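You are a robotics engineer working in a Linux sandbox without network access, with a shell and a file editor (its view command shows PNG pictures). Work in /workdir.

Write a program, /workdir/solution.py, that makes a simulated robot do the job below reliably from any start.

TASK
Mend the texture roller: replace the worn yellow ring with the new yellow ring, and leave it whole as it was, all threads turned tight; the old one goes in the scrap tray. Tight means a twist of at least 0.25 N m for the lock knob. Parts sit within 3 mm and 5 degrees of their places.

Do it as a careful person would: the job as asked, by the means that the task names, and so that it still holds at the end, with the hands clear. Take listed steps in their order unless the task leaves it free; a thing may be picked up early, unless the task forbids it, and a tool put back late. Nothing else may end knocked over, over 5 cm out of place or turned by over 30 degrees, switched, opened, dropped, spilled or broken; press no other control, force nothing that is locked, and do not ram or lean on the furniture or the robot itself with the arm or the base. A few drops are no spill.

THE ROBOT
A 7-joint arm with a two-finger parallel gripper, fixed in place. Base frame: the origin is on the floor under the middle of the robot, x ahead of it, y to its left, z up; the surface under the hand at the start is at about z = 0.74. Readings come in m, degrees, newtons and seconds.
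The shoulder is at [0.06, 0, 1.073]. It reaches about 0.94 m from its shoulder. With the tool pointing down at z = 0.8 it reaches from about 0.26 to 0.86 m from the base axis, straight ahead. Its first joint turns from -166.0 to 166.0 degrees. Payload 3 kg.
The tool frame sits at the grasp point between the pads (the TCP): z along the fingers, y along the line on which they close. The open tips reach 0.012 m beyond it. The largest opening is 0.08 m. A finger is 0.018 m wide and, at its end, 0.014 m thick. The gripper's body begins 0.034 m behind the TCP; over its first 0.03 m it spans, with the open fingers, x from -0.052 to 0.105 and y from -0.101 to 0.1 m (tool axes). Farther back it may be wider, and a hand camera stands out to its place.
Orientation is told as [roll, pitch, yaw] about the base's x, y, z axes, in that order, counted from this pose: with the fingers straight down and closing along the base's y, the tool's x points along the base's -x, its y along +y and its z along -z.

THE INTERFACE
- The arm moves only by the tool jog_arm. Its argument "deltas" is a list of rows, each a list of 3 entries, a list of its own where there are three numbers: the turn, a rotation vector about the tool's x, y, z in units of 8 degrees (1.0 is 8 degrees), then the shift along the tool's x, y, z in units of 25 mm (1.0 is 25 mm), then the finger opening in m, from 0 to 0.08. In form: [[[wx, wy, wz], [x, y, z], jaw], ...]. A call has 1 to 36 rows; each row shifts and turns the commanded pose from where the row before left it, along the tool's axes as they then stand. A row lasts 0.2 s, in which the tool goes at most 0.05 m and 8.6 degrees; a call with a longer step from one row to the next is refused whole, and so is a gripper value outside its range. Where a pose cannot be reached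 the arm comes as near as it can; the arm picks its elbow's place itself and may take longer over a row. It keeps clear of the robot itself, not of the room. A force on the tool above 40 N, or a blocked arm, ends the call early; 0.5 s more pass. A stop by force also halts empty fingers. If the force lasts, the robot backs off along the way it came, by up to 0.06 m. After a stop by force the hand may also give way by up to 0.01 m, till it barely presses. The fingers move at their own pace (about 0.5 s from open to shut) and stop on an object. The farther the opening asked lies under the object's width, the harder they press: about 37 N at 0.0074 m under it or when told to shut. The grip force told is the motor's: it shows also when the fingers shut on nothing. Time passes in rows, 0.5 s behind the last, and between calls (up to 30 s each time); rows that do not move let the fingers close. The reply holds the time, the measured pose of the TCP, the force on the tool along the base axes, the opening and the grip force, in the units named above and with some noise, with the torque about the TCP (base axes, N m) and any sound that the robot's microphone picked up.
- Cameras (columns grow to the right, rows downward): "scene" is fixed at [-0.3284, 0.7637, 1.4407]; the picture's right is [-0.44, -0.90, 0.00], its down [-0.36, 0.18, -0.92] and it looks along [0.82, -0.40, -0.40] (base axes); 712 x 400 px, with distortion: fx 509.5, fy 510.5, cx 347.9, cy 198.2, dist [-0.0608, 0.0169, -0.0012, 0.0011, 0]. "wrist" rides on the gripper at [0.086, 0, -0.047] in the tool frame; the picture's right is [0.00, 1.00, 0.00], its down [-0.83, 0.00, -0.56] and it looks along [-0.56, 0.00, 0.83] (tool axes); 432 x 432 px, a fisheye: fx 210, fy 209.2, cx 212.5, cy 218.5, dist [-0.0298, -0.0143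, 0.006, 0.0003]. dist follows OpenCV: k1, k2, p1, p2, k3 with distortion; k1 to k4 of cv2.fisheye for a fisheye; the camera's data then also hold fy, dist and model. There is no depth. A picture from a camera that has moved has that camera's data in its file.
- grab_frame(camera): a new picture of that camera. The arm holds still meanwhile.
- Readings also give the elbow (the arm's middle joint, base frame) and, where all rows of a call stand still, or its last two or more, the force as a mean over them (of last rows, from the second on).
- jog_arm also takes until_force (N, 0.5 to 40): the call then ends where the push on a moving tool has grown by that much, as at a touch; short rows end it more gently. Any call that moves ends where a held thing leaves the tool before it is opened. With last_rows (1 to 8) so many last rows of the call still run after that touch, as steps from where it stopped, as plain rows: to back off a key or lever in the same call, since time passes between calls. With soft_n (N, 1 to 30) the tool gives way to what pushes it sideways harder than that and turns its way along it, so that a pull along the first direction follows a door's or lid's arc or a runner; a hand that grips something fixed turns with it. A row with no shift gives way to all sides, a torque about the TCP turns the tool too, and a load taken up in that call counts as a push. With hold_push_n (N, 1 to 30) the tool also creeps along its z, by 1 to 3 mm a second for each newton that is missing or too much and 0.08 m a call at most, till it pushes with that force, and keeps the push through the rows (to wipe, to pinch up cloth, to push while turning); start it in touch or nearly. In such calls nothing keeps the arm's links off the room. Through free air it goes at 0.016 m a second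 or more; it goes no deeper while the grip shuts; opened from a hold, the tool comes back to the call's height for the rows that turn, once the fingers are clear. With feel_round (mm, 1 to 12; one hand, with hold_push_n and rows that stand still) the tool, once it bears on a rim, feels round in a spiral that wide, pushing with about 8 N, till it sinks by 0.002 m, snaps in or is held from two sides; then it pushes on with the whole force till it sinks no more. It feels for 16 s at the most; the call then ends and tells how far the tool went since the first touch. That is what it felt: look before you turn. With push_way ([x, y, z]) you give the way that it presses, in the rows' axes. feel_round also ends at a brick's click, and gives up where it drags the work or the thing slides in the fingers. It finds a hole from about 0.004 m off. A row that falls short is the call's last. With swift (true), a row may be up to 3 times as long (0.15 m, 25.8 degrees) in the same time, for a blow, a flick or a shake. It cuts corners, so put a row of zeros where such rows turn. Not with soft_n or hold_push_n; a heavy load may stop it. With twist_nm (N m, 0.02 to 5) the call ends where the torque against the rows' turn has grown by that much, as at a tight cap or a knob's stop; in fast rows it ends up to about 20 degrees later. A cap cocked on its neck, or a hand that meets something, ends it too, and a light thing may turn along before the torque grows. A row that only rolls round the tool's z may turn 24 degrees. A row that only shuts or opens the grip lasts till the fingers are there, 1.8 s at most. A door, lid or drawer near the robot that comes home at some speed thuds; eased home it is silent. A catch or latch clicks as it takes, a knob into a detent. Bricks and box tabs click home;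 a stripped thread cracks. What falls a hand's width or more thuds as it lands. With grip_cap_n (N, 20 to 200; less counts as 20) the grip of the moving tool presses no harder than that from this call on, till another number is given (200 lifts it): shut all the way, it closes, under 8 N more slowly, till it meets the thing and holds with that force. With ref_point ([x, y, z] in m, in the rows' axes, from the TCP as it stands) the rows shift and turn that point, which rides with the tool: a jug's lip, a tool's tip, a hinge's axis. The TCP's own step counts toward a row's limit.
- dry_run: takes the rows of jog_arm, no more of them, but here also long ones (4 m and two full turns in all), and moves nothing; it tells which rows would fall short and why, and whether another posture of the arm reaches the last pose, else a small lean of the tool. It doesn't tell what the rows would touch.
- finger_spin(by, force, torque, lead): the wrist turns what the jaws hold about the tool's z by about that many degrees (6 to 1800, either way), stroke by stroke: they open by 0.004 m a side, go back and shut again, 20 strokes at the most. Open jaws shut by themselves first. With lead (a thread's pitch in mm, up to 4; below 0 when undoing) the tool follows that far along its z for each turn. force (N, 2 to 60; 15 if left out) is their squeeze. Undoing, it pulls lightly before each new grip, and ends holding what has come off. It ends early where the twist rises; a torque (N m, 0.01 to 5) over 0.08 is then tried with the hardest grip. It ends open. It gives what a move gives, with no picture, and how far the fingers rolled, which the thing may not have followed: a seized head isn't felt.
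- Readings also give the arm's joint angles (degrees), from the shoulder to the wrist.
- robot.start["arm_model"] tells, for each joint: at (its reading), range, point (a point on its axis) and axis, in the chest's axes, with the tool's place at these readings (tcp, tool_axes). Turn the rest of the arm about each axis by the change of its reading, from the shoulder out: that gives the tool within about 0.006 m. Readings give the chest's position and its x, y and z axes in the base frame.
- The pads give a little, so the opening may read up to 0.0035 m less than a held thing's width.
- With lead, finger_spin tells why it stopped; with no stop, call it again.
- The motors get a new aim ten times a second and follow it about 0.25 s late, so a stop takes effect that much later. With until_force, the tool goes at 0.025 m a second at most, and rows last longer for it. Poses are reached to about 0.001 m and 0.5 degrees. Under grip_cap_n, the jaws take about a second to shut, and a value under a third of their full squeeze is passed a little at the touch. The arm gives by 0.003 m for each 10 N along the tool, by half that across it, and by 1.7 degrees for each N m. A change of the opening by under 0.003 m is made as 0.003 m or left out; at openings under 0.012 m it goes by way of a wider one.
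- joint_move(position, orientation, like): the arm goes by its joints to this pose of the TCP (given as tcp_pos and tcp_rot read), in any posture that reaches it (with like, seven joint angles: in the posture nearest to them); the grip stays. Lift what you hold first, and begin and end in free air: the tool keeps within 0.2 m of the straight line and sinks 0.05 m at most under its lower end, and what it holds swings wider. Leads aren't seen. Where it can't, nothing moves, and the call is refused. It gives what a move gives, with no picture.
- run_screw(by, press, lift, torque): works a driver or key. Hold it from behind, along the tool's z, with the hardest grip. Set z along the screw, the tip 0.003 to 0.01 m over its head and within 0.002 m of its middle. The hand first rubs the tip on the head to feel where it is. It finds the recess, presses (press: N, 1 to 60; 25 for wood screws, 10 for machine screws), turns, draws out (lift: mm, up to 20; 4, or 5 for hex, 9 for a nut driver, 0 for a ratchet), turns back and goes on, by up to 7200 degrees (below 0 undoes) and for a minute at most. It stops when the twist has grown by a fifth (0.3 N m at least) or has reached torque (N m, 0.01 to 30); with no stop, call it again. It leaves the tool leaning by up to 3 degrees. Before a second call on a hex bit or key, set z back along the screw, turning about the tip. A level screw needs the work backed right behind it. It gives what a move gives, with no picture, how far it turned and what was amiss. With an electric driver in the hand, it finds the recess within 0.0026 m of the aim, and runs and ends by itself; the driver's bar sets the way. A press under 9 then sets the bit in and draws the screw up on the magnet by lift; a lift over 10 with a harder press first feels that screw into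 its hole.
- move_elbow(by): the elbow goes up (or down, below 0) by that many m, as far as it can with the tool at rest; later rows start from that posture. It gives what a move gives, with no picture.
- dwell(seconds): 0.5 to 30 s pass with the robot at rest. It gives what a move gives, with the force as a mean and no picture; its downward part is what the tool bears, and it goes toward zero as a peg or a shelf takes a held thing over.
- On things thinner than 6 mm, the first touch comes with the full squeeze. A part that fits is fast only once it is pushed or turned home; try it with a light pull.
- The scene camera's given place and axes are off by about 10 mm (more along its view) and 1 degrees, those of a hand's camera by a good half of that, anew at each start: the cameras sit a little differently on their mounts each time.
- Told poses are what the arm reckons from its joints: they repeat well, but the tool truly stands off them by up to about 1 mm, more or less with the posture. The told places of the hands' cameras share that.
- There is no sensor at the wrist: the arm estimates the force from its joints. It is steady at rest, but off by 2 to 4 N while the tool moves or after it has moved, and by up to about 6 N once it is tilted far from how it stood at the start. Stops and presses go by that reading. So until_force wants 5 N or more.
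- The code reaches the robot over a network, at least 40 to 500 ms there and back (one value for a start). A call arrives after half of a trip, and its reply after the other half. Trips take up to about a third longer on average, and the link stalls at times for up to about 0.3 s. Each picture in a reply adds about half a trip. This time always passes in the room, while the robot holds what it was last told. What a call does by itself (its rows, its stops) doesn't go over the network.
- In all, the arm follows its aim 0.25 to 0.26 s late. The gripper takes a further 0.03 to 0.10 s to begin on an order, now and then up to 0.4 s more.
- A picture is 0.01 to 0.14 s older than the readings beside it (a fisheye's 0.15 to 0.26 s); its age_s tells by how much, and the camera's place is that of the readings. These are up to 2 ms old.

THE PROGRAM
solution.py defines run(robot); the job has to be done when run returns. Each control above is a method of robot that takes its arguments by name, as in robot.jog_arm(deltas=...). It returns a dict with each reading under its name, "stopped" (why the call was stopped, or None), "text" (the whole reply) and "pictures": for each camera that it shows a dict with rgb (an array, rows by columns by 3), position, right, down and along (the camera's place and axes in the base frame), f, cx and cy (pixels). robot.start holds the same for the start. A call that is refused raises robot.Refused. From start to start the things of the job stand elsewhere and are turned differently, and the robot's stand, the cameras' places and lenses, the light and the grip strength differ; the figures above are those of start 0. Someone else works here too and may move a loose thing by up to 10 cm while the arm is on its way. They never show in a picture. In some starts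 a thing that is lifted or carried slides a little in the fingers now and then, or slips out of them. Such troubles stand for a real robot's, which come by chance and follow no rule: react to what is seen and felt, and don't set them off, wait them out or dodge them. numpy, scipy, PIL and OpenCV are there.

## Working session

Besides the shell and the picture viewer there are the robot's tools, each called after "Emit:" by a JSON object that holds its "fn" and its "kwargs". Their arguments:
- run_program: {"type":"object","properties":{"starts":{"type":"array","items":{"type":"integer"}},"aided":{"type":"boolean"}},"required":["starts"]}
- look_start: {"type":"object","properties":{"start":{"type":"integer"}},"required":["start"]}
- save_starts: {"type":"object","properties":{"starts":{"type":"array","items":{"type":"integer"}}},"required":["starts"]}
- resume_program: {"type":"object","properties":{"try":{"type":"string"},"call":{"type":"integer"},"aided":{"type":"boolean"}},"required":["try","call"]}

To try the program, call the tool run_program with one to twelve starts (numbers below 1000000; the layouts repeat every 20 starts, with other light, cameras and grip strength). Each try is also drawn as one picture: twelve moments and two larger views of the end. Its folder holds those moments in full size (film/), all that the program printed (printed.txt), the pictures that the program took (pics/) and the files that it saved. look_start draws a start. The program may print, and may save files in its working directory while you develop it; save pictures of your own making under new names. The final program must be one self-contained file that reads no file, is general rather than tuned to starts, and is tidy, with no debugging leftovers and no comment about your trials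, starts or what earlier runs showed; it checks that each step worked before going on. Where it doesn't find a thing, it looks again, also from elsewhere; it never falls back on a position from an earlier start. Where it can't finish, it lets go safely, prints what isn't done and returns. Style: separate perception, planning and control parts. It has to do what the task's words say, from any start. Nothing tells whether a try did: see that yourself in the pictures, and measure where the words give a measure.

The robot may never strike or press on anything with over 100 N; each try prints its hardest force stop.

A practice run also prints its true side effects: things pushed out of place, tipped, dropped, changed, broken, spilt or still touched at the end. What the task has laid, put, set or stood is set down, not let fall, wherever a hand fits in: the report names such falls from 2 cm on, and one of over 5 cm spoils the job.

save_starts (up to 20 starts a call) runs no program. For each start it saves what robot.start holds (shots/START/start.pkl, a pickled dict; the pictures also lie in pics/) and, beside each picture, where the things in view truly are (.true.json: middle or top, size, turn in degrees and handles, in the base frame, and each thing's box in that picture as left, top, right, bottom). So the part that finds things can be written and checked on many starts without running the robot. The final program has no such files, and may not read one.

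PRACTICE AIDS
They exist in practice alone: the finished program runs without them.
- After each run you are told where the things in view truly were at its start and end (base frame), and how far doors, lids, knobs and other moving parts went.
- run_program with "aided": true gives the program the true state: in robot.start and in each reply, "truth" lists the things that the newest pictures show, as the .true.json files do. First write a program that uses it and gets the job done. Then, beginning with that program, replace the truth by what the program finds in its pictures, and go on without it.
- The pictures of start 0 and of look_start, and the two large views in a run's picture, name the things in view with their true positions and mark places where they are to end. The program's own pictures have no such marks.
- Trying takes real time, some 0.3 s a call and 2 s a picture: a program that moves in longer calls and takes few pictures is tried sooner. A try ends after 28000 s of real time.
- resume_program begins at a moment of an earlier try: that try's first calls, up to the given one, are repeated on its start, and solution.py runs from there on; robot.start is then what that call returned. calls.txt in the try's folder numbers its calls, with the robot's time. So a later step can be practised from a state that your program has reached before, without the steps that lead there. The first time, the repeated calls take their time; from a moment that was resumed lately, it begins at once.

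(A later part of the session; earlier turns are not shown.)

```bash
cd /workdir; cat src/e_plan.py src/f_choose.py
```

```text
# ======================================================================================
# Planning
# ======================================================================================

def chain(a, b, radius, count):
    """Balls (x, y, z, radius) in a row."""
    return np.c_[np.linspace(a, b, count), np.full(count, radius)]


def prism(outline, half_y, step):
    """Surface points (x, y, z, 0) of an x-z outline that is drawn out along y."""
    outline = np.array(outline, float)
    rim = np.vstack([np.linspace(a, b, int(np.linalg.norm(b - a) / step) + 1, endpoint=False)
                     for a, b in zip(outline, np.roll(outline, -1, 0))])
    inner = (rim + rim.mean(0))[::2] / 2
    slices = np.linspace(-half_y, half_y, 2 * int(half_y / step) + 3)
    return np.array([(x, y, z, 0) for y in slices for x, z in rim]
                    + [(x, y, z, 0) for y in (-half_y, half_y) for x, z in inner])


# The arm's outline: the hand in tool axes, the wrist and forearm from the wrist's centre.
HAND = np.vstack([
    prism([(-.018, -.035), (.018, -.035), (.031, -.085), (.029, -.104), (-.029, -.104),
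           (-.031, -.085)], .102, .017),
    prism([(-.052, -.042), (-.029, -.042), (-.029, -.085), (-.052, -.085)], .022, .022),
    prism([(.108, -.065), (.083, -.084), (.071, -.064), (.095, -.044)], .016, .017),
    chain((.03, 0, -.09), (.08, 0, -.072), .007, 5),
    chain((0, 0, -.125), (0, 0, -.16), .046, 2),
    chain((-.013, -.068, -.122), (.013, -.068, -.122), .024, 2),
    chain((0, .05, -.113), (0, .092, -.113), .018, 3)])
WRIST = np.vstack([chain((.088, 0, .03), (.088, 0, -.055), .048, 4),
                   chain((0, -.01, 0), (.044, -.01, 0), .05, 2)])
FOREARM = np.vstack([chain((0, .03, 0), (0, .08, 0), .056, 3),
                     chain((0, .09, -.05), (0, .075, -.15), .037, 4),
                     chain((0, .045, -.18), (0, 0, -.23), .058, 2),
                     chain((0, 0, -.28), (0, 0, -.34), .065, 2)])
FINGER_BALLS = 6

# The mast on the robot's stand, with the room behind it; and the postures that take a hand
# from behind the robot over the shoulder to the front.
MAST = Block.standing(np.array([-0.65, 0.165, 0.0]), 0.0, (0.5, 0.02), 2.0)
OVER_THE_SHOULDER = np.radians([(140, -75, 0, 115, 0, 140, 70), (20, -75, 0, 115, 0, 140, 20),
                                (20, -20, 0, 125, 0, 75, 20)])


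def least_step(slopes, error):
    """The smallest joint steps that make up for errors of the tool's pose."""
    damped = np.swapaxes(slopes, 1, 2) @ slopes + 1e-5 * np.eye(6)
    return (slopes @ np.linalg.solve(damped, error[..., None]))[..., 0]


class Kinematics:
    """The arm's model. Joint angles are in radians, one posture to a row."""

    def __init__(self, start):
        model, chest = start['arm_model'], np.array(start['chest position'])
        self.at, self.limits = np.radians(model['at']), np.radians(model['range'])
        self.points, self.axes = np.array(model['point']) + chest, unit(model['axis'])
        self.tcp = np.array(model['tcp']) + chest
        self.tool = Rotation.from_matrix(np.array(model['tool_axes']).T).as_matrix()
        self.shoulder = self.points[0]
        self.crosses = [np.cross(np.eye(3), axis) for axis in self.axes]

    def forward(self, q):
        """The tool's place and axes, and a point on and the direction of each joint's axis."""
        turn, shift = np.tile(np.eye(3), (len(q), 1, 1)), np.zeros((len(q), 3))
        points, axes = np.empty((2, len(q), 7, 3))
        for i, cross in enumerate(self.crosses):
            points[:, i], axes[:, i] = turn @ self.points[i] + shift, turn @ self.axes[i]
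            a = (q[:, i] - self.at[i])[:, None, None]
            turn = turn @ (np.eye(3) + np.sin(a) * cross + (1 - np.cos(a)) * (cross @ cross))
            shift = points[:, i] - turn @ self.points[i]
        return turn @ self.tcp + shift, turn @ self.tool, points, axes

    def pose(self, joints):
        """The tool's place and axes in one posture."""
        return tuple(each[0] for each in self.forward(joints[None])[:2])

    def upright(self, joints):
        """The posture near a given one with the tool in the same place, the fingers down."""
        p, axes = self.pose(joints)
        return self.solve(joints[None], p, hand_axes(hand_heading(axes), 0.0))[0][0]

    def solve(self, q, p, axes, rounds=50):
        """Postures near q with the tool at the given poses, and which of them get there."""
        q, p = np.array(q), np.broadcast_to(p, (len(q), 3))
        axes, todo = np.broadcast_to(axes, (len(q), 3, 3)), np.arange(len(q))
        for _ in range(rounds):
            at, has, points, directions = self.forward(q[todo])
            error = np.c_[p[todo] - at, turn_between(has, axes[todo])]
            off = np.linalg.norm(error, axis=1) > 1e-4
            slopes = np.concatenate([np.cross(directions, at[:, None] - points), directions], 2)[off]
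            todo = todo[off]
            if not len(todo):
                break
            step = least_step(slopes, error[off])
            barred = np.where(step < 0, q[todo] <= self.limits[:, 0], q[todo] >= self.limits[:, 1])
            if barred.any():
                step = least_step(slopes * ~barred[..., None], error[off])
            step /= np.maximum(1, np.abs(step).max(1, keepdims=True) / 0.3)
            q[todo] = np.clip(q[todo] + step, *self.limits.T)
        return q, ~np.isin(np.arange(len(q)), todo)

    def follow(self, q, *poses):
        """The postures that the arm takes from q on straight ways through poses, or None."""
        postures = [q[None]]
        for pose in straight_ways([self.pose(q), *poses], 0.015, 4):
            posture, reached = self.solve(postures[-1], *pose, rounds=8)
            if not reached[0]:
                return None
            postures.append(posture)
        return np.vstack(postures)

    def seeds(self, p, axes, swing):
        """Rough postures for poses, with the elbow swung aside by an angle."""
        bearing = heading_of(p - self.shoulder)
        q = np.tile([0.0, 35, swing, 85, 0, 50, 0], (len(p), 1))
        q[:, 0] = bearing - 0.7 * swing
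        q[:, 6] = wrap(bearing - hand_heading(axes) + 225) - 45
        return np.clip(np.radians(q), *self.limits.T)

    def body(self, q, opening, load=()):
        """Centres and radii of the balls that outline the fingers, hand, load and forearm."""
        p, tool, points, axes = self.forward(q)
        sixth = axes[:, 5]
        wrist = np.stack([np.cross(axes[:, 6], sixth), sixth, axes[:, 6]], 2)
        forearm = np.stack([np.cross(sixth, axes[:, 4]), sixth, axes[:, 4]], 2)
        fingers = np.vstack([chain((0, side * (opening / 2 + .008), .004),
                                   (0, side * (opening / 2 + .016), -.028), .01, FINGER_BALLS // 2)
                             for side in (-1, 1)])
        links = ((p, tool, np.vstack([fingers, HAND, *load])), (points[:, 5], wrist, WRIST),
                 (points[:, 5], forearm, FOREARM))
        return (np.concatenate([origin[:, None] + balls[:, :3] @ np.swapaxes(frame, 1, 2)
                                for origin, frame, balls in links], 1),
                np.concatenate([balls[:, 3] for _, _, balls in links]))


@dataclass
class Reach:
    """A planned pose of the tool, with the posture there and at the hover height over it."""
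    p: np.ndarray
    choice: np.ndarray          # heading, lean and whatever else was chosen
    joints: np.ndarray
    hover_joints: np.ndarray
    cost: float
    obstacles: list
    opening: float

    @property
    def hover(self):
        return at_height(self.p, max(self.p[2], HOVER))

    @property
    def axes(self):
        return hand_axes(*self.choice[:2])


HOVER = TABLE + 0.2             # a held part clears the whole roller at this height of the TCP
BERTH, LEAST_GAP = 0.035, 0.002


class Planner:
    """Chooses postures and ways that keep within the joints' ranges and clear of obstacles."""

    def __init__(self, kinematics):
        self.arm = kinematics
        self.random = np.random.default_rng(0)
        self.shunned = []                   # postures in which something went wrong
        self.ranges = np.degrees(kinematics.limits)
        self.ranges[3] = 29, 160            # the elbow neither stretched nor folded
        self.ranges[4] = -140, 140          # the wrist neither turned over
        self.ranges[5, 0] = 2               # nor stretched

    def strain(self, q, obstacles, opening):
        """What postures cost for being awkward or near obstacles; 100 or more is not allowed."""
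        angles = np.degrees(q)
        room = np.minimum(angles - self.ranges[:, 0], self.ranges[:, 1] - angles)
        return ((np.clip(1 - room / 18, 0, None) ** 2).sum(1) + 100 * (room.min(1) < 2.5)
                + (angles[:, 2] / 85) ** 2 + self.crowding(q, obstacles, opening))

    def crowding(self, q, obstacles, opening, least=LEAST_GAP):
        centres, radii = self.arm.body(q, opening)
        height = (centres[..., 2] - radii)[:, FINGER_BALLS:].min(1) - TABLE
        cost = np.clip(1 - height / 0.008, 0, None) + 100 * (height < least)
        for obstacle in [MAST, *obstacles]:
            gap = (obstacle.distance(centres) - radii).min(1)
            cost += 2 * np.clip(1 - gap / BERTH, 0, None) ** 2 + 100 * (gap < least)
        return cost

    def reach(self, joints, choices, place, wish, obstacles, opening, spread=None):
        """The reachable choices, the best first.

        A choice is a row that begins with heading and lean; place(choices) gives the TCP for
        each and wish(choices) a cost. With spread, good choices are also varied by that much.
        """
        choices = np.array(choices, float)
        p, axes = place(choices), hand_axes(*choices.T[:2])
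        seeds = np.vstack([np.tile(joints, (len(p), 1))]
                          + [self.arm.seeds(p, axes, swing) for swing in (-45, 0, 45)])
        bounds = np.r_[-np.inf, choices.min(0)[1:]], np.r_[np.inf, choices.max(0)[1:]]
        choices, kept = np.tile(choices, (4, 1)), np.empty((0, 8 + choices.shape[1]))
        for count in range(20):
            q, reached = self.arm.solve(seeds, place(choices), hand_axes(*choices.T[:2]))
            q, choices = q[reached], choices[reached]
            if len(q):
                cost = (self.strain(q, obstacles, opening) + wish(choices)
                        + 0.25 * np.linalg.norm(q - joints, axis=1)
                        + sum(2 * (np.abs(q - bad).max(1) < 0.4) for bad in self.shunned))
                kept = np.vstack([kept, np.c_[cost, q, choices]])
                kept = kept[np.argsort(kept[:, 0])]
            if spread is None or not len(kept) or count >= 6 and kept[0, 0] < 100:
                break
            parents = np.repeat(kept[:40], 8, 0)
            seeds = self.random.normal(parents[:, 1:8], 0.25)
            choices = np.clip(self.random.normal(parents[:, 8:], spread), *bounds)
        given = set()
        for row in kept[kept[:, 0] < 100][:200]:
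            q, choice = row[1:8], row[8:]
            if tuple(choice) not in given:
                p = place(choice[None])[0]
                way = self.arm.follow(q, (at_height(p, max(p[2], HOVER)), hand_axes(*choice[:2])))
                if self.is_free(way, obstacles, opening):
                    given.add(tuple(choice))
                    yield Reach(p, choice, q, way[-1], row[0], obstacles, opening)

    def clear_of_mast(self, joints):
        """Postures that bring an arm which is close to the mast, or behind it, well before it."""
        centres, radii = self.arm.body(joints[None], 0.08)
        gaps, base = MAST.distance(centres), np.radians(np.eye(7)[0])
        if gaps.min() < 0.005:
            return [np.minimum(joints + 65 * base, self.arm.limits[:, 1]), *OVER_THE_SHOULDER]
        return [joints - 25 * base] if (gaps - radii).min() < 0.02 else []

    def is_free(self, way, obstacles, opening, least=LEAST_GAP):
        return way is not None and self.crowding(way, obstacles, opening, least).max() < 100

    def keeps_off(self, way, goal, from_table, from_things, load=()):
        centres, radii = self.arm.body(way, goal.opening, load)
        return (centres[..., 2] - radii).min() > TABLE + from_table and all(
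            (thing.distance(centres) - radii).min() > from_things for thing in goal.obstacles)

    def leads_to(self, joints, poses, goal, slack):
        """Whether the way through some poses to a goal is free and ends about as well as planned."""
        way = self.arm.follow(joints, *poses, (goal.p, goal.axes))
        if way is None:
            return False
        strain = self.strain(np.vstack([way[1:], goal.joints]), goal.obstacles, goal.opening)
        return strain[:-1].max() < 100 and strain[-2] < strain[-1] + slack

    def low_route(self, joints, start, end, goal, load):
        """Poses that take a load up to one place and on to another near a goal, or None.

        The route keeps to the height of the lower place for as long as the obstacles allow.
        """
        axes = self.arm.pose(joints)[1]
        lift, turn = self.arm.follow(joints, (start, axes)), turn_between(axes, goal.axes)
        for high in (0, 0.075, 0.14, 0.22, 1) if lift is not None else ():
            ramp = np.minimum(np.array([high, high + 0.04]) / (apart(start, end) + 1e-6), 1)
            shares = [0, *(1 - ramp[::-1] if end[2] > start[2] else ramp), 1]
            route = [(at_height(start + share * (end - start), place[2]),
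                      Rotation.from_rotvec(share * turn).as_matrix() @ axes)
                     for share, place in zip(shares, (start, start, end, end))]
            way = self.arm.follow(lift[-1], *route[1:])
            if (way is not None and self.keeps_off(way, goal, 0.02, 0.012, load) and self.leads_to(
                    lift[-1], route[1:] + [(at_height(goal.p, end[2]), goal.axes)], goal, 1.0)):
                return route
        return None

    def swing(self, joints, goal):
        """Two postures, over the present one and over a goal, between which the joints can turn
        freely; or None. The fingers point down in both, unless the hand can't be righted here."""
        ends = np.array([joints, goal.hover_joints])
        places, axes = self.arm.forward(ends)[:2]
        upright = hand_axes(hand_heading(axes), np.zeros(2))
        radius = apart(places, self.arm.shoulder)[:, None]
        outward = (places - self.arm.shoulder) * [1, 1, 0] / radius
        for frames, farthest, higher in product((upright, (axes[0], upright[1])),
                                                (0.75, 0.65, 0.55), (0.04, 0.1, 0.18)):
            vias = places + outward * (np.clip(radius, 0.45, farthest) - radius)
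            vias[:, 2] = np.maximum(vias[:, 2], HOVER + higher)
            ways = [self.arm.follow(q, pose) for q, pose in zip(ends, zip(vias, frames))]
            if all(self.is_free(way, goal.obstacles, goal.opening) for way in ways):
                way = np.linspace(ways[0][-1], ways[1][-1], 40)
                if self.is_free(way, [], goal.opening) and self.keeps_off(way, goal, 0.1, 0.04):
                    return ways[0][-1], ways[1][-1]
        return None


LEAN = 46.0                     # leant this far, the hand reaches past the spindle to any ring
LEAN_RANGE = -30.0, 50.0        # the leans at which the hand can come down to the table
HEADINGS = np.arange(-180.0, 180, 15)


def level_lean(kind, axis):
    """The hand's lean at which a part is upright, from its bore's direction in the tool's axes."""
    lean = np.degrees(np.arctan2(axis[..., 0], -axis[..., 2]))
    return lean if kind.hub else (lean + 80) % 180 - 80


def overreach(lean):
    return np.abs(lean - np.clip(lean, *LEAN_RANGE))


def tips_depth(axes):
    """How far the fingers reach down under the TCP."""
    return 0.012 * np.abs(axes[..., 2, 2]) + 0.009 * np.abs(axes[..., 2, 0])


@dataclass
class Hold:
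    """A part in the hand: its middle and bore in the tool's axes."""
    part: Part
    offset: np.ndarray
    axis: np.ndarray

    @classmethod
    def of(cls, part, pose, p, axes):
        return cls(part, (pose.centre - p) @ axes, pose.axis @ axes)

    def pose(self, p, axes):
        return Pose(p + axes @ self.offset, self.part.kind.upward(axes @ self.axis))

    @property
    def level_lean(self):
        return level_lean(self.part.kind, self.axis)

    @property
    def is_by_faces(self):
        return abs(self.axis[1]) > 0.7

    @property
    def width(self):
        return self.part.kind.height if self.is_by_faces else 2 * self.part.kind.radius

    @property
    def balls(self):
        """The part's outline in the tool's axes."""
        half, radial = self.part.kind.height / 2, circle(self.axis[None], np.ones((1, 3)), 12)[0][0]
        return np.c_[self.offset + (self.part.kind.radius - half / 2) * radial, np.full(12, half)]

    def resting(self, spots, axes):
        """Where the TCP is when the part, or else a fingertip, touches down on a place."""
        p = spots + self.part.kind.clearance(axes @ self.axis)[..., None] * UP - axes @ self.offset
        p[..., 2] = np.maximum(p[..., 2], spots[..., 2] + tips_depth(axes))
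        return p


def opening_for(kind, spare=0.014):
    return min(0.08, 2 * kind.radius + spare)


def grip_point(kind, pose, axes):
    """Where the TCP goes to take a part across its middle, clear of what the part lies on."""
    p = pose.centre - 0.004 * axes[..., 2]
    if pose.is_level:
        p[..., 2] = (pose.centre[..., 2] - kind.height / 2 + tips_depth(axes)
                     + (0.0015 if kind.is_thin else 0.004))
    else:
        p[..., 2] = np.maximum(p[..., 2], TABLE + tips_depth(axes) + 0.002)
    return p


def combine(*options):
    """All rows that take one entry from each of the options."""
    return np.array([np.hstack(row) for row in product(*options)])


class Tactics:
    """Chooses where and how parts are taken and set down."""

    def __init__(self, planner, bench):
        self.planner, self.bench = planner, bench

    def grip(self, joints, part, pose, lean):
        """How to take a flat part with a given lean, or None."""
        return first(self.planner.reach(
            joints, combine(HEADINGS, [lean]),
            lambda rows: grip_point(part.kind, pose, hand_axes(*rows.T)), lambda rows: 0,
            self.bench.obstacles(part), opening_for(part.kind, 0.024)))

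    def any_grip(self, joints, part):
        """How to take a loose part, however it lies, so that it can best be righted; or None.

        Where there is little room, the fingers open less and take the part nearer their tips,
        or by its faces if it stands on its edge.
        """
        kind, pose = part.kind, part.pose
        most = 0.0 if kind.is_thin and pose.is_level else 0.006

        def place(rows):
            axes = hand_axes(*rows.T[:2])
            return grip_point(kind, pose, axes) - rows[:, 2:] * axes[..., 2]

        def wish(rows):
            axis = pose.axis @ hand_axes(*rows.T[:2])
            askew = np.degrees(np.arcsin(np.minimum(np.abs(axis[:, 1]), 1)))
            righting = np.where(askew < 45, 0.15 * overreach(level_lean(kind, axis)), 20)
            askew = np.minimum(askew, 90 - askew)
            return righting + (askew / 5) ** 2 + 100 * (askew > 15) + 200 * rows[:, 2]

        choices = combine(heading_of(pose.axis) + HEADINGS, np.linspace(*LEAN_RANGE, 6), {0, most})
        return first(goal for spare in (0.024, 0.01) for goal in self.planner.reach(
            joints, choices, place, wish, self.bench.obstacles(part), opening_for(kind, spare),
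            spread=[5, 3, 0.001]))

    def spots(self, joints, part, lean):
        """Free places on the table from which a part can be taken with a lean, the best first."""
        bench, given = self.bench, []
        spots, room = bench.places[::6, ::6].reshape(-1, 3), bench.room[::6, ::6].ravel()
        spare = np.min([apart(spots, bench.tray.centre) - 0.16] + [
            apart(spots, other.pose.centre) - (0.12 if other is bench.new else 0.095)
            for other in bench.others(part)], 0)
        far, out = apart(spots, bench.axis), apart(spots, self.planner.arm.shoulder)
        cost = (2 * far + (far > 0.3) + 6 * np.maximum(0.11 - room, 0) + 2 * (spare < 0)
                + 8 * np.maximum(out - 0.76, 0))
        good = (room > 0.05) & (far > 0.12) & (spare > -0.025) & (out < 0.9)
        if not good.any():
            return
        heading = hand_heading(self.planner.arm.pose(joints)[1])
        goals = self.planner.reach(
            joints, combine(heading + np.arange(-90, 91, 45), [lean], np.c_[spots, cost][good]),
            lambda rows: grip_point(part.kind, Pose(rows[:, 2:5] + part.kind.height / 2 * UP, UP),
                                    hand_axes(*rows.T[:2])),
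            lambda rows: rows[:, 5], bench.obstacles(part), opening_for(part.kind, 0.024))
        for spot in (goal.choice[2:5] for goal in goals):
            if all(apart(spot, other) > 0.06 for other in given):
                given.append(spot)
                yield spot

    def carry(self, joints, hold, spot):
        """The best ways to set the held part on a place.

        It is set upright if the hand can lean nearly that far, else on its edge.
        """
        best = 10.0 if hold.is_by_faces else hold.level_lean
        if overreach(best) > 35:
            best -= 90 * np.sign(best)
        leans = {np.clip(best, LEAN_RANGE[0] + less, LEAN_RANGE[1] - less / 2) for less in (0, 5, 10)}
        heading = hand_heading(self.planner.arm.pose(joints)[1])
        return list(islice(self.planner.reach(
            joints, combine(heading + HEADINGS, leans),
            lambda rows: hold.resting(spot, hand_axes(*rows.T)),
            lambda rows: 0.15 * np.abs(rows[:, 1] - best),
            self.bench.obstacles(), opening_for(hold.part.kind)), 10))
```

```bash
cd /workdir; cat src/g_arm.py; cat dev/drv_log.py; cat dev/drv_stress.py
```

```text
# ======================================================================================
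# Control
# ======================================================================================

class Dropped(Trouble):
    """The held part has left the fingers."""


class Barred(Trouble):
    """The robot has refused a call."""


class Arm:
    """The robot's controls in terms of poses in the base frame."""

    def __init__(self, robot):
        self.robot, self.reading = robot, robot.start
        self.kinematics = Kinematics(robot.start)
        self.aim = self.p, self.axes    # the pose that the motors are told to hold
        self.jaw = min(self.width, 0.08)
        self.held_width = 0.0
        self.camera_error = np.zeros(6)
        origin, axes = View(robot.start['pictures']['wrist']).told
        self.camera_on_tool = self.axes.T @ (origin - self.p), self.axes.T @ axes

    @property
    def p(self):
        return np.array(self.reading['tcp_pos'], float)

    @property
    def axes(self):
        return axes_from_reading(self.reading['tcp_rot'])

    @property
    def joints(self):
        return np.radians(self.reading['joint angles'])

    @property
    def width(self):
        return self.reading['width']

    def call(self, control, **arguments):
        """Use a control; return why it stopped early, if it did."""
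        try:
            self.reading = getattr(self.robot, control)(**arguments)
        except self.robot.Refused as refusal:
            self.aim = self.p, self.axes
            raise Barred(f'{control} was refused: {refusal}') from None
        stopped = self.reading['stopped']
        if stopped or np.linalg.norm(self.p - self.aim[0]) > 0.004:
            self.aim = self.p, self.axes
        if self.held_width and (self.width < self.held_width / 2
                                or 'left the tool' in (stopped or '')):
            self.held_width = 0.0
            raise Dropped('the part has left the fingers')
        return stopped

    def jog(self, poses, step=0.03, **options):
        """Go through some poses in straight ways; return why that stopped early, if it did."""
        way = straight_ways([self.aim, *poses], step, 7)
        for begin in range(0, len(way), 36):
            rows = []
            for pose in way[begin:begin + 36]:
                before, frame = self.aim
                rows.append([(np.degrees(turn_between(frame, pose[1])) @ frame / 8).tolist(),
                             ((pose[0] - before) @ frame / 0.025).tolist(), self.jaw])
                self.aim = pose
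            stopped = self.call('jog_arm', deltas=rows, **options)
            if stopped:
                return stopped
        return None

    def go(self, *poses):
        """Go through free air by way of some poses."""
        if self.jog(poses) or np.linalg.norm(self.p - poses[-1][0]) > 0.005:
            raise Trouble('the hand did not get to its place')

    def slide(self, *places):
        """Go through free air by way of some places, without turning."""
        self.go(*((p, self.aim[1]) for p in places))

    def feel(self, p, step, force=6):
        """Go toward a place until the hand touches something; return whether it did."""
        return self.jog([(p, self.aim[1])], step, until_force=force) is not None

    def settle(self, p, axes):
        """Nudge the hand until it reads as being at a pose close by."""
        for gain in (1, 0.5, 0.5):
            shift, turn = p - self.p, turn_between(self.axes, axes)
            if np.linalg.norm(shift) < 0.0008 and angle_of(turn) < 0.6:
                return
            self.jog([(self.aim[0] + gain * shift,
                       Rotation.from_rotvec(gain * turn).as_matrix() @ self.aim[1])])

    def swing_to(self, joints, halvings=3):
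        """Go by the joints to a posture with the fingers down; by halves if that is refused."""
        p, axes = self.kinematics.pose(joints)
        try:
            stopped = self.call('joint_move', position=p.tolist(), like=np.degrees(joints).tolist(),
                                orientation=reading_from_axes(axes).tolist())
        except Barred:
            if not halvings:
                raise
            for posture in (self.kinematics.upright((self.joints + joints) / 2), joints):
                self.swing_to(posture, halvings - 1)
            return
        self.aim = self.p, self.axes
        if stopped or np.linalg.norm(self.p - p) > 0.005:
            raise Trouble('the arm did not get to its posture')

    def feel_round(self, width_mm):
        """Press the held part down and feel round for the way in; return whether it was found."""
        stopped = self.call('jog_arm', deltas=[[[0, 0, 0], [0, 0, 0], self.jaw]] * 4, hold_push_n=8,
                            feel_round=width_mm, push_way=(-UP @ self.axes).tolist())
        self.aim = self.p, self.axes
        return 'sank' in (stopped or '')

    def roll_pressed(self):
        """Press the held part down and screw it in by a quarter turn, if the wrist has room."""
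        turn = np.clip(np.degrees(self.kinematics.limits[6, 1] - self.joints[6]) - 20, 0, 90)
        row = [[0, 0, turn / 8 / 15], [0, 0, 0], self.jaw]
        self.call('jog_arm', deltas=[row] * 15, hold_push_n=8, soft_n=6)
        self.aim = self.p, self.axes

    def is_held_down(self):
        """Pull lightly; return whether the held part stays where it is."""
        before = self.p
        self.feel(before + 0.006 * UP, 0.001, 8)
        return self.p[2] < before[2] + 0.003

    def spin(self, turns, torque):
        """Screw what is between the fingers down or up; return why that stopped early, or ''."""
        self.held_width = 0.0
        stopped = self.call('finger_spin', by=360 * turns, lead=float(np.sign(turns)) * PITCH_MM,
                            force=25, torque=torque)
        self.aim, self.jaw = (self.p, self.axes), min(self.width, 0.08)
        return stopped or ''

    def set_jaw(self, opening, **options):
        self.jaw, self.held_width = opening, 0.0
        self.call('jog_arm', deltas=[[[0, 0, 0], [0, 0, 0], opening]], **options)

    def picture(self, camera='wrist'):
        self.call('dwell', seconds=0.5)
        return self.view_of(self.robot.grab_frame(camera=camera), camera)

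    def view_of(self, reply, camera):
        if camera != 'wrist':
            return View(reply['pictures'][camera])
        view = View(reply['pictures'][camera], self.camera_on_tool, self.width)
        view.correct(self.camera_error)
        view.mask_hand()
        return view



# ---- practice logging ----
import pickle, time, builtins, traceback, sys
LOG=open('log.txt','w'); np.set_printoptions(precision=4,suppress=True,linewidth=250,legacy='1.25')
def log(*a): builtins.print(*a,file=LOG,flush=True)
def print(*a):
    log('##',*a); t=' '.join(map(str,a))
    if 'trouble' in t or 'done' in t or 'slipped' in t or 'INJECT' in t: builtins.print(t)
STATE={'n':0,'pic':0,'truth':None,'job':None}
class Spy:
    def __init__(s,r): s._r=r; s.start=r.start; s.Refused=r.Refused
    def __getattr__(s,name):
        def f(**k):
            STATE['n']+=1
            try: o=getattr(s._r,name)(**k)
            except s.Refused as e: log(STATE['n'],name,'REFUSED',e); raise
            if name=='grab_frame':
                STATE['truth']=o.get('truth'); return o
            if name=='dwell': return o
            a={x:y for x,y in k.items() if x not in('deltas','like','orientation','position','push_way')}
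            extra=[l for l in o['text'].split('\n') if not l.startswith(('t:','tcp','ft_','width','finger_f','joint','elbow','chest','stopped','done'))]
            log(STATE['n'],name[:6],len(k.get('deltas',[])),a or '','t%.0f'%o['t'],o['tcp_pos'],o['tcp_rot'],'F',o['ft_force'],'w',o['width'],(o['stopped'] or '')[:150],'|'.join(extra)[:260],np.round(o['joint angles']) if name in('finger_spin','joint_move') else '')
            return o
        return f
_picture=Arm.picture
def picture(self,camera='wrist'):
    v=_picture(self,camera); STATE['pic']+=1; j=STATE['job']
    d=dict(v.__dict__); d['rgb']=np.uint8(v.rgb); d['clear']=np.uint8(v.clear)
    pickle.dump((d,STATE['truth'],j.hold and (j.hold.part.name,j.hold.offset,j.hold.axis)),open('v%03d.pkl'%STATE['n'],'wb')); log(STATE['n'],'PICTURE',np.degrees(self.joints).round())
    return v
Arm.picture=picture
def terr(c):
    T=[t for t in STATE['truth'] or [] if 'centre' in t]
    if not T: return ''
    t=min(T,key=lambda t:np.linalg.norm(np.array(t['centre'])-c)); return '%s err %s tilt %s'%(t['name'],((c-t['centre'])*1e3).round(1),t.get('tilt'))
def spy(name,show,owner=None):
    f=getattr(owner,name) if owner else globals()[name]
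    def g(*a,**k):
        t=time.process_time(); r=f(*a,**k); t=time.process_time()-t; s=show(r,*a,**k)
        if s: log('    ',name,s,'(%.0fs)'%t if t>2 else '')
        return r
    if owner: setattr(owner,name,g)
    else: globals()[name]=g
def pstr(p): return p and '%s tilt %.0f %s'%(p.centre,p.tilt,terr(p.centre))
def show_fit(r,views,kind,pose,shift,rise=0,tilt=0):
    who=sys._getframe(2).f_code.co_name
    if who=='confirm' and r[1]>0.45 or who in('<listcomp>','<genexpr>','spot_part') and sys._getframe(3).f_code.co_name!='pin_down': return ''
    return '%s %s %.2f moved %s tilt %.1f %s'%(who,kind.colour,r[1],((r[0].centre-pose.centre)*1e3).round(1),r[0].tilt,terr(r[0].centre))
spy('fit_disc',show_fit)
spy('find_stud',lambda r,v,a:str(((r-a)*1e3).round(2)))
spy('find_tray',lambda r,*a:'None' if r is None else '%s %.1f'%(r.centre,r.heading))
spy('calibrate',lambda r,v:'%s %s'%((r[0][:3]*1e3).round(2),np.degrees(r[0][3:]).round(2)))
spy('fingertip_shift',lambda r,*a:'None' if r is None else str((r*1e3).round(2)))
spy('spot_part',lambda r,b,v,part,*a,**k:'%s: %s'%(part.name,[pstr(p) for p in r[:3]]),Bench)
spy('pin_down',lambda r,b,v,part,g:'%s %s %s'%(part.name,r,pstr(part.pose)),Bench)
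spy('knob_is_home',lambda r,*a:str(r),Bench)
_reach=Planner.reach
def reach(self,*a,**k):
    who=sys._getframe(2).f_code.co_name; n=0
    for g in _reach(self,*a,**k):
        n+=1; log('     plan',who,'%s cost %.2f %s %s'%(g.choice[:3].round(3),g.cost,g.p.round(3),np.degrees(g.joints).round())); yield g
    if not n: log('     plan',who,'NONE')
Planner.reach=reach
spy('low_route',lambda r,*a:'None' if r is None else ' '.join(str(p.round(3)) for p,_ in r),Planner)
spy('blend',lambda r,e,s,eye:'%s %s'%(((r-e)*1e3).round(1),terr(r)))
_next=Job.next_step
def next_step(self):
    log('-- call',STATE['n']); return _next(self)
Job.next_step=next_step
_survey=Skills.survey
def survey(self):
    _survey(self)
    try: pickle.dump(plain(self.bench),open('bench.pkl','wb'))
    except Exception as e: log('no bench dump',e)
def plain(b):
    return dict(axis=b.axis,fixed=[(type(f).__name__,f.__dict__) for f in b.fixed],places=b.places,room=b.room,tray=b.tray and b.tray.__dict__,new=b.new.pose and b.new.pose.__dict__)
Skills.survey=survey
def run(robot):
    STATE['job']=job=Job(Spy(robot))
    try:
        left=job.work(); job.leave(); print('done' if left is None else f'not done: {left}')
    except Exception: log(traceback.format_exc()); raise

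# ---- practice: drops on purpose ----
RNG=None; INJ={'left':5,'last':-9,'n':0,'lie':False,'flipped':False}
def let_fall(job,note):
    arm=job.arm; print('INJECT',note,job.hold.part.name,'at',(arm.p-job.bench.axis).round(3),'tilt %.0f'%job.hold.pose(arm.p,arm.axes).tilt)
    w=arm.width; arm.set_jaw(min(0.08,w+0.014)); arm.call('dwell',seconds=1.5)
    raise Dropped('x')
_bring=Skills.bring
def bring(self,spots,short,height):
    INJ['n']+=1; arm=self.arm; bench=self.bench
    if INJ['lie'] or INJ['left']<=0 or INJ['n']-INJ['last']<2 or RNG.random()>0.45: return _bring(self,spots,short,height)
    INJ['left']-=1; INJ['last']=INJ['n']; kind=RNG.choice(['stud','route','tray','plate','edge'],p=[.25,.2,.15,.2,.2])
    go=Arm.go
    def partway(a,*poses):
        way=straight_ways([a.aim,*poses],0.004,3); Arm.go=go
        near=[i for i,(p,_) in enumerate(way) if apart(p,bench.axis)<0.07]
        i=RNG.choice(near) if near and kind=='stud' else RNG.integers(len(way))
        a.jog(way[5:i:6]+[way[i]]); let_fall(self,kind)
    if kind=='stud' and short==0.08:
        spot,goal=_bring(self,spots,short,height)
        arm.slide(arm.aim[0]+RNG.uniform(0.03,0.08)*level(goal.choice[0])); let_fall(self,kind)
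    if kind in('stud','route'):
        Arm.go=partway
        try: return _bring(self,spots,short,height)
        finally: Arm.go=go
    if kind=='tray':
        _bring(self,[bench.tray.centre+RNG.uniform(-.05,.05,3)*[1,1,0]],0,0.075); let_fall(self,kind)
    if kind=='plate':
        self.loosen(); self.rise()
        arm.slide(at_height(bench.axis+RNG.uniform(0.055,0.075)*level(RNG.uniform(0,360)),HOVER)); let_fall(self,kind)
    spot,goal=_bring(self,self.tactics.spots(arm.joints,self.hold.part,LEAN),0,0.06)
    h,l=goal.choice[:2]
    for lean in ((-30,-15) if l>15 else (70,55)):
        way=arm.kinematics.follow(arm.joints,(arm.p,hand_axes(h,np.float64(lean))))
        if self.planner.is_free(way,bench.obstacles(),0.06): arm.go((arm.p,hand_axes(h,np.float64(lean)))); break
    arm.feel(arm.p-0.045*UP,0.005); let_fall(self,kind)
Skills.bring=bring
_confirm=Bench.confirm; _look=Skills.look_at_hold
Bench.confirm=lambda s,v,p: True if INJ['lie'] and p.kind==KNOB else _confirm(s,v,p)
Skills.look_at_hold=lambda s: s.arm.picture() if INJ['lie'] else _look(s)
_unscrew=Job.unscrew
def unscrew(self):
    _unscrew(self); knob=self.bench.wanted[-1]
    if INJ['flipped'] or not INJ['flip']: return
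    INJ['flipped']=True
    try:
        for _ in range(2):
            INJ['lie']=True; knob.pose.axis=-knob.pose.axis
            self.shift(knob); INJ['lie']=False
            self.lose(knob); self.search(knob); print('INJECT flip: tilt %.0f'%knob.pose.tilt)
    finally: INJ['lie']=False
Job.unscrew=unscrew
_run=run
def run(robot):
    global RNG
    RNG=np.random.default_rng(int(abs(robot.start['pictures']['scene']['position'][0])*1e5)); INJ['flip']=RNG.random()<0.5
    if INJ['flip']: INJ['left']=3
    _run(robot)
```

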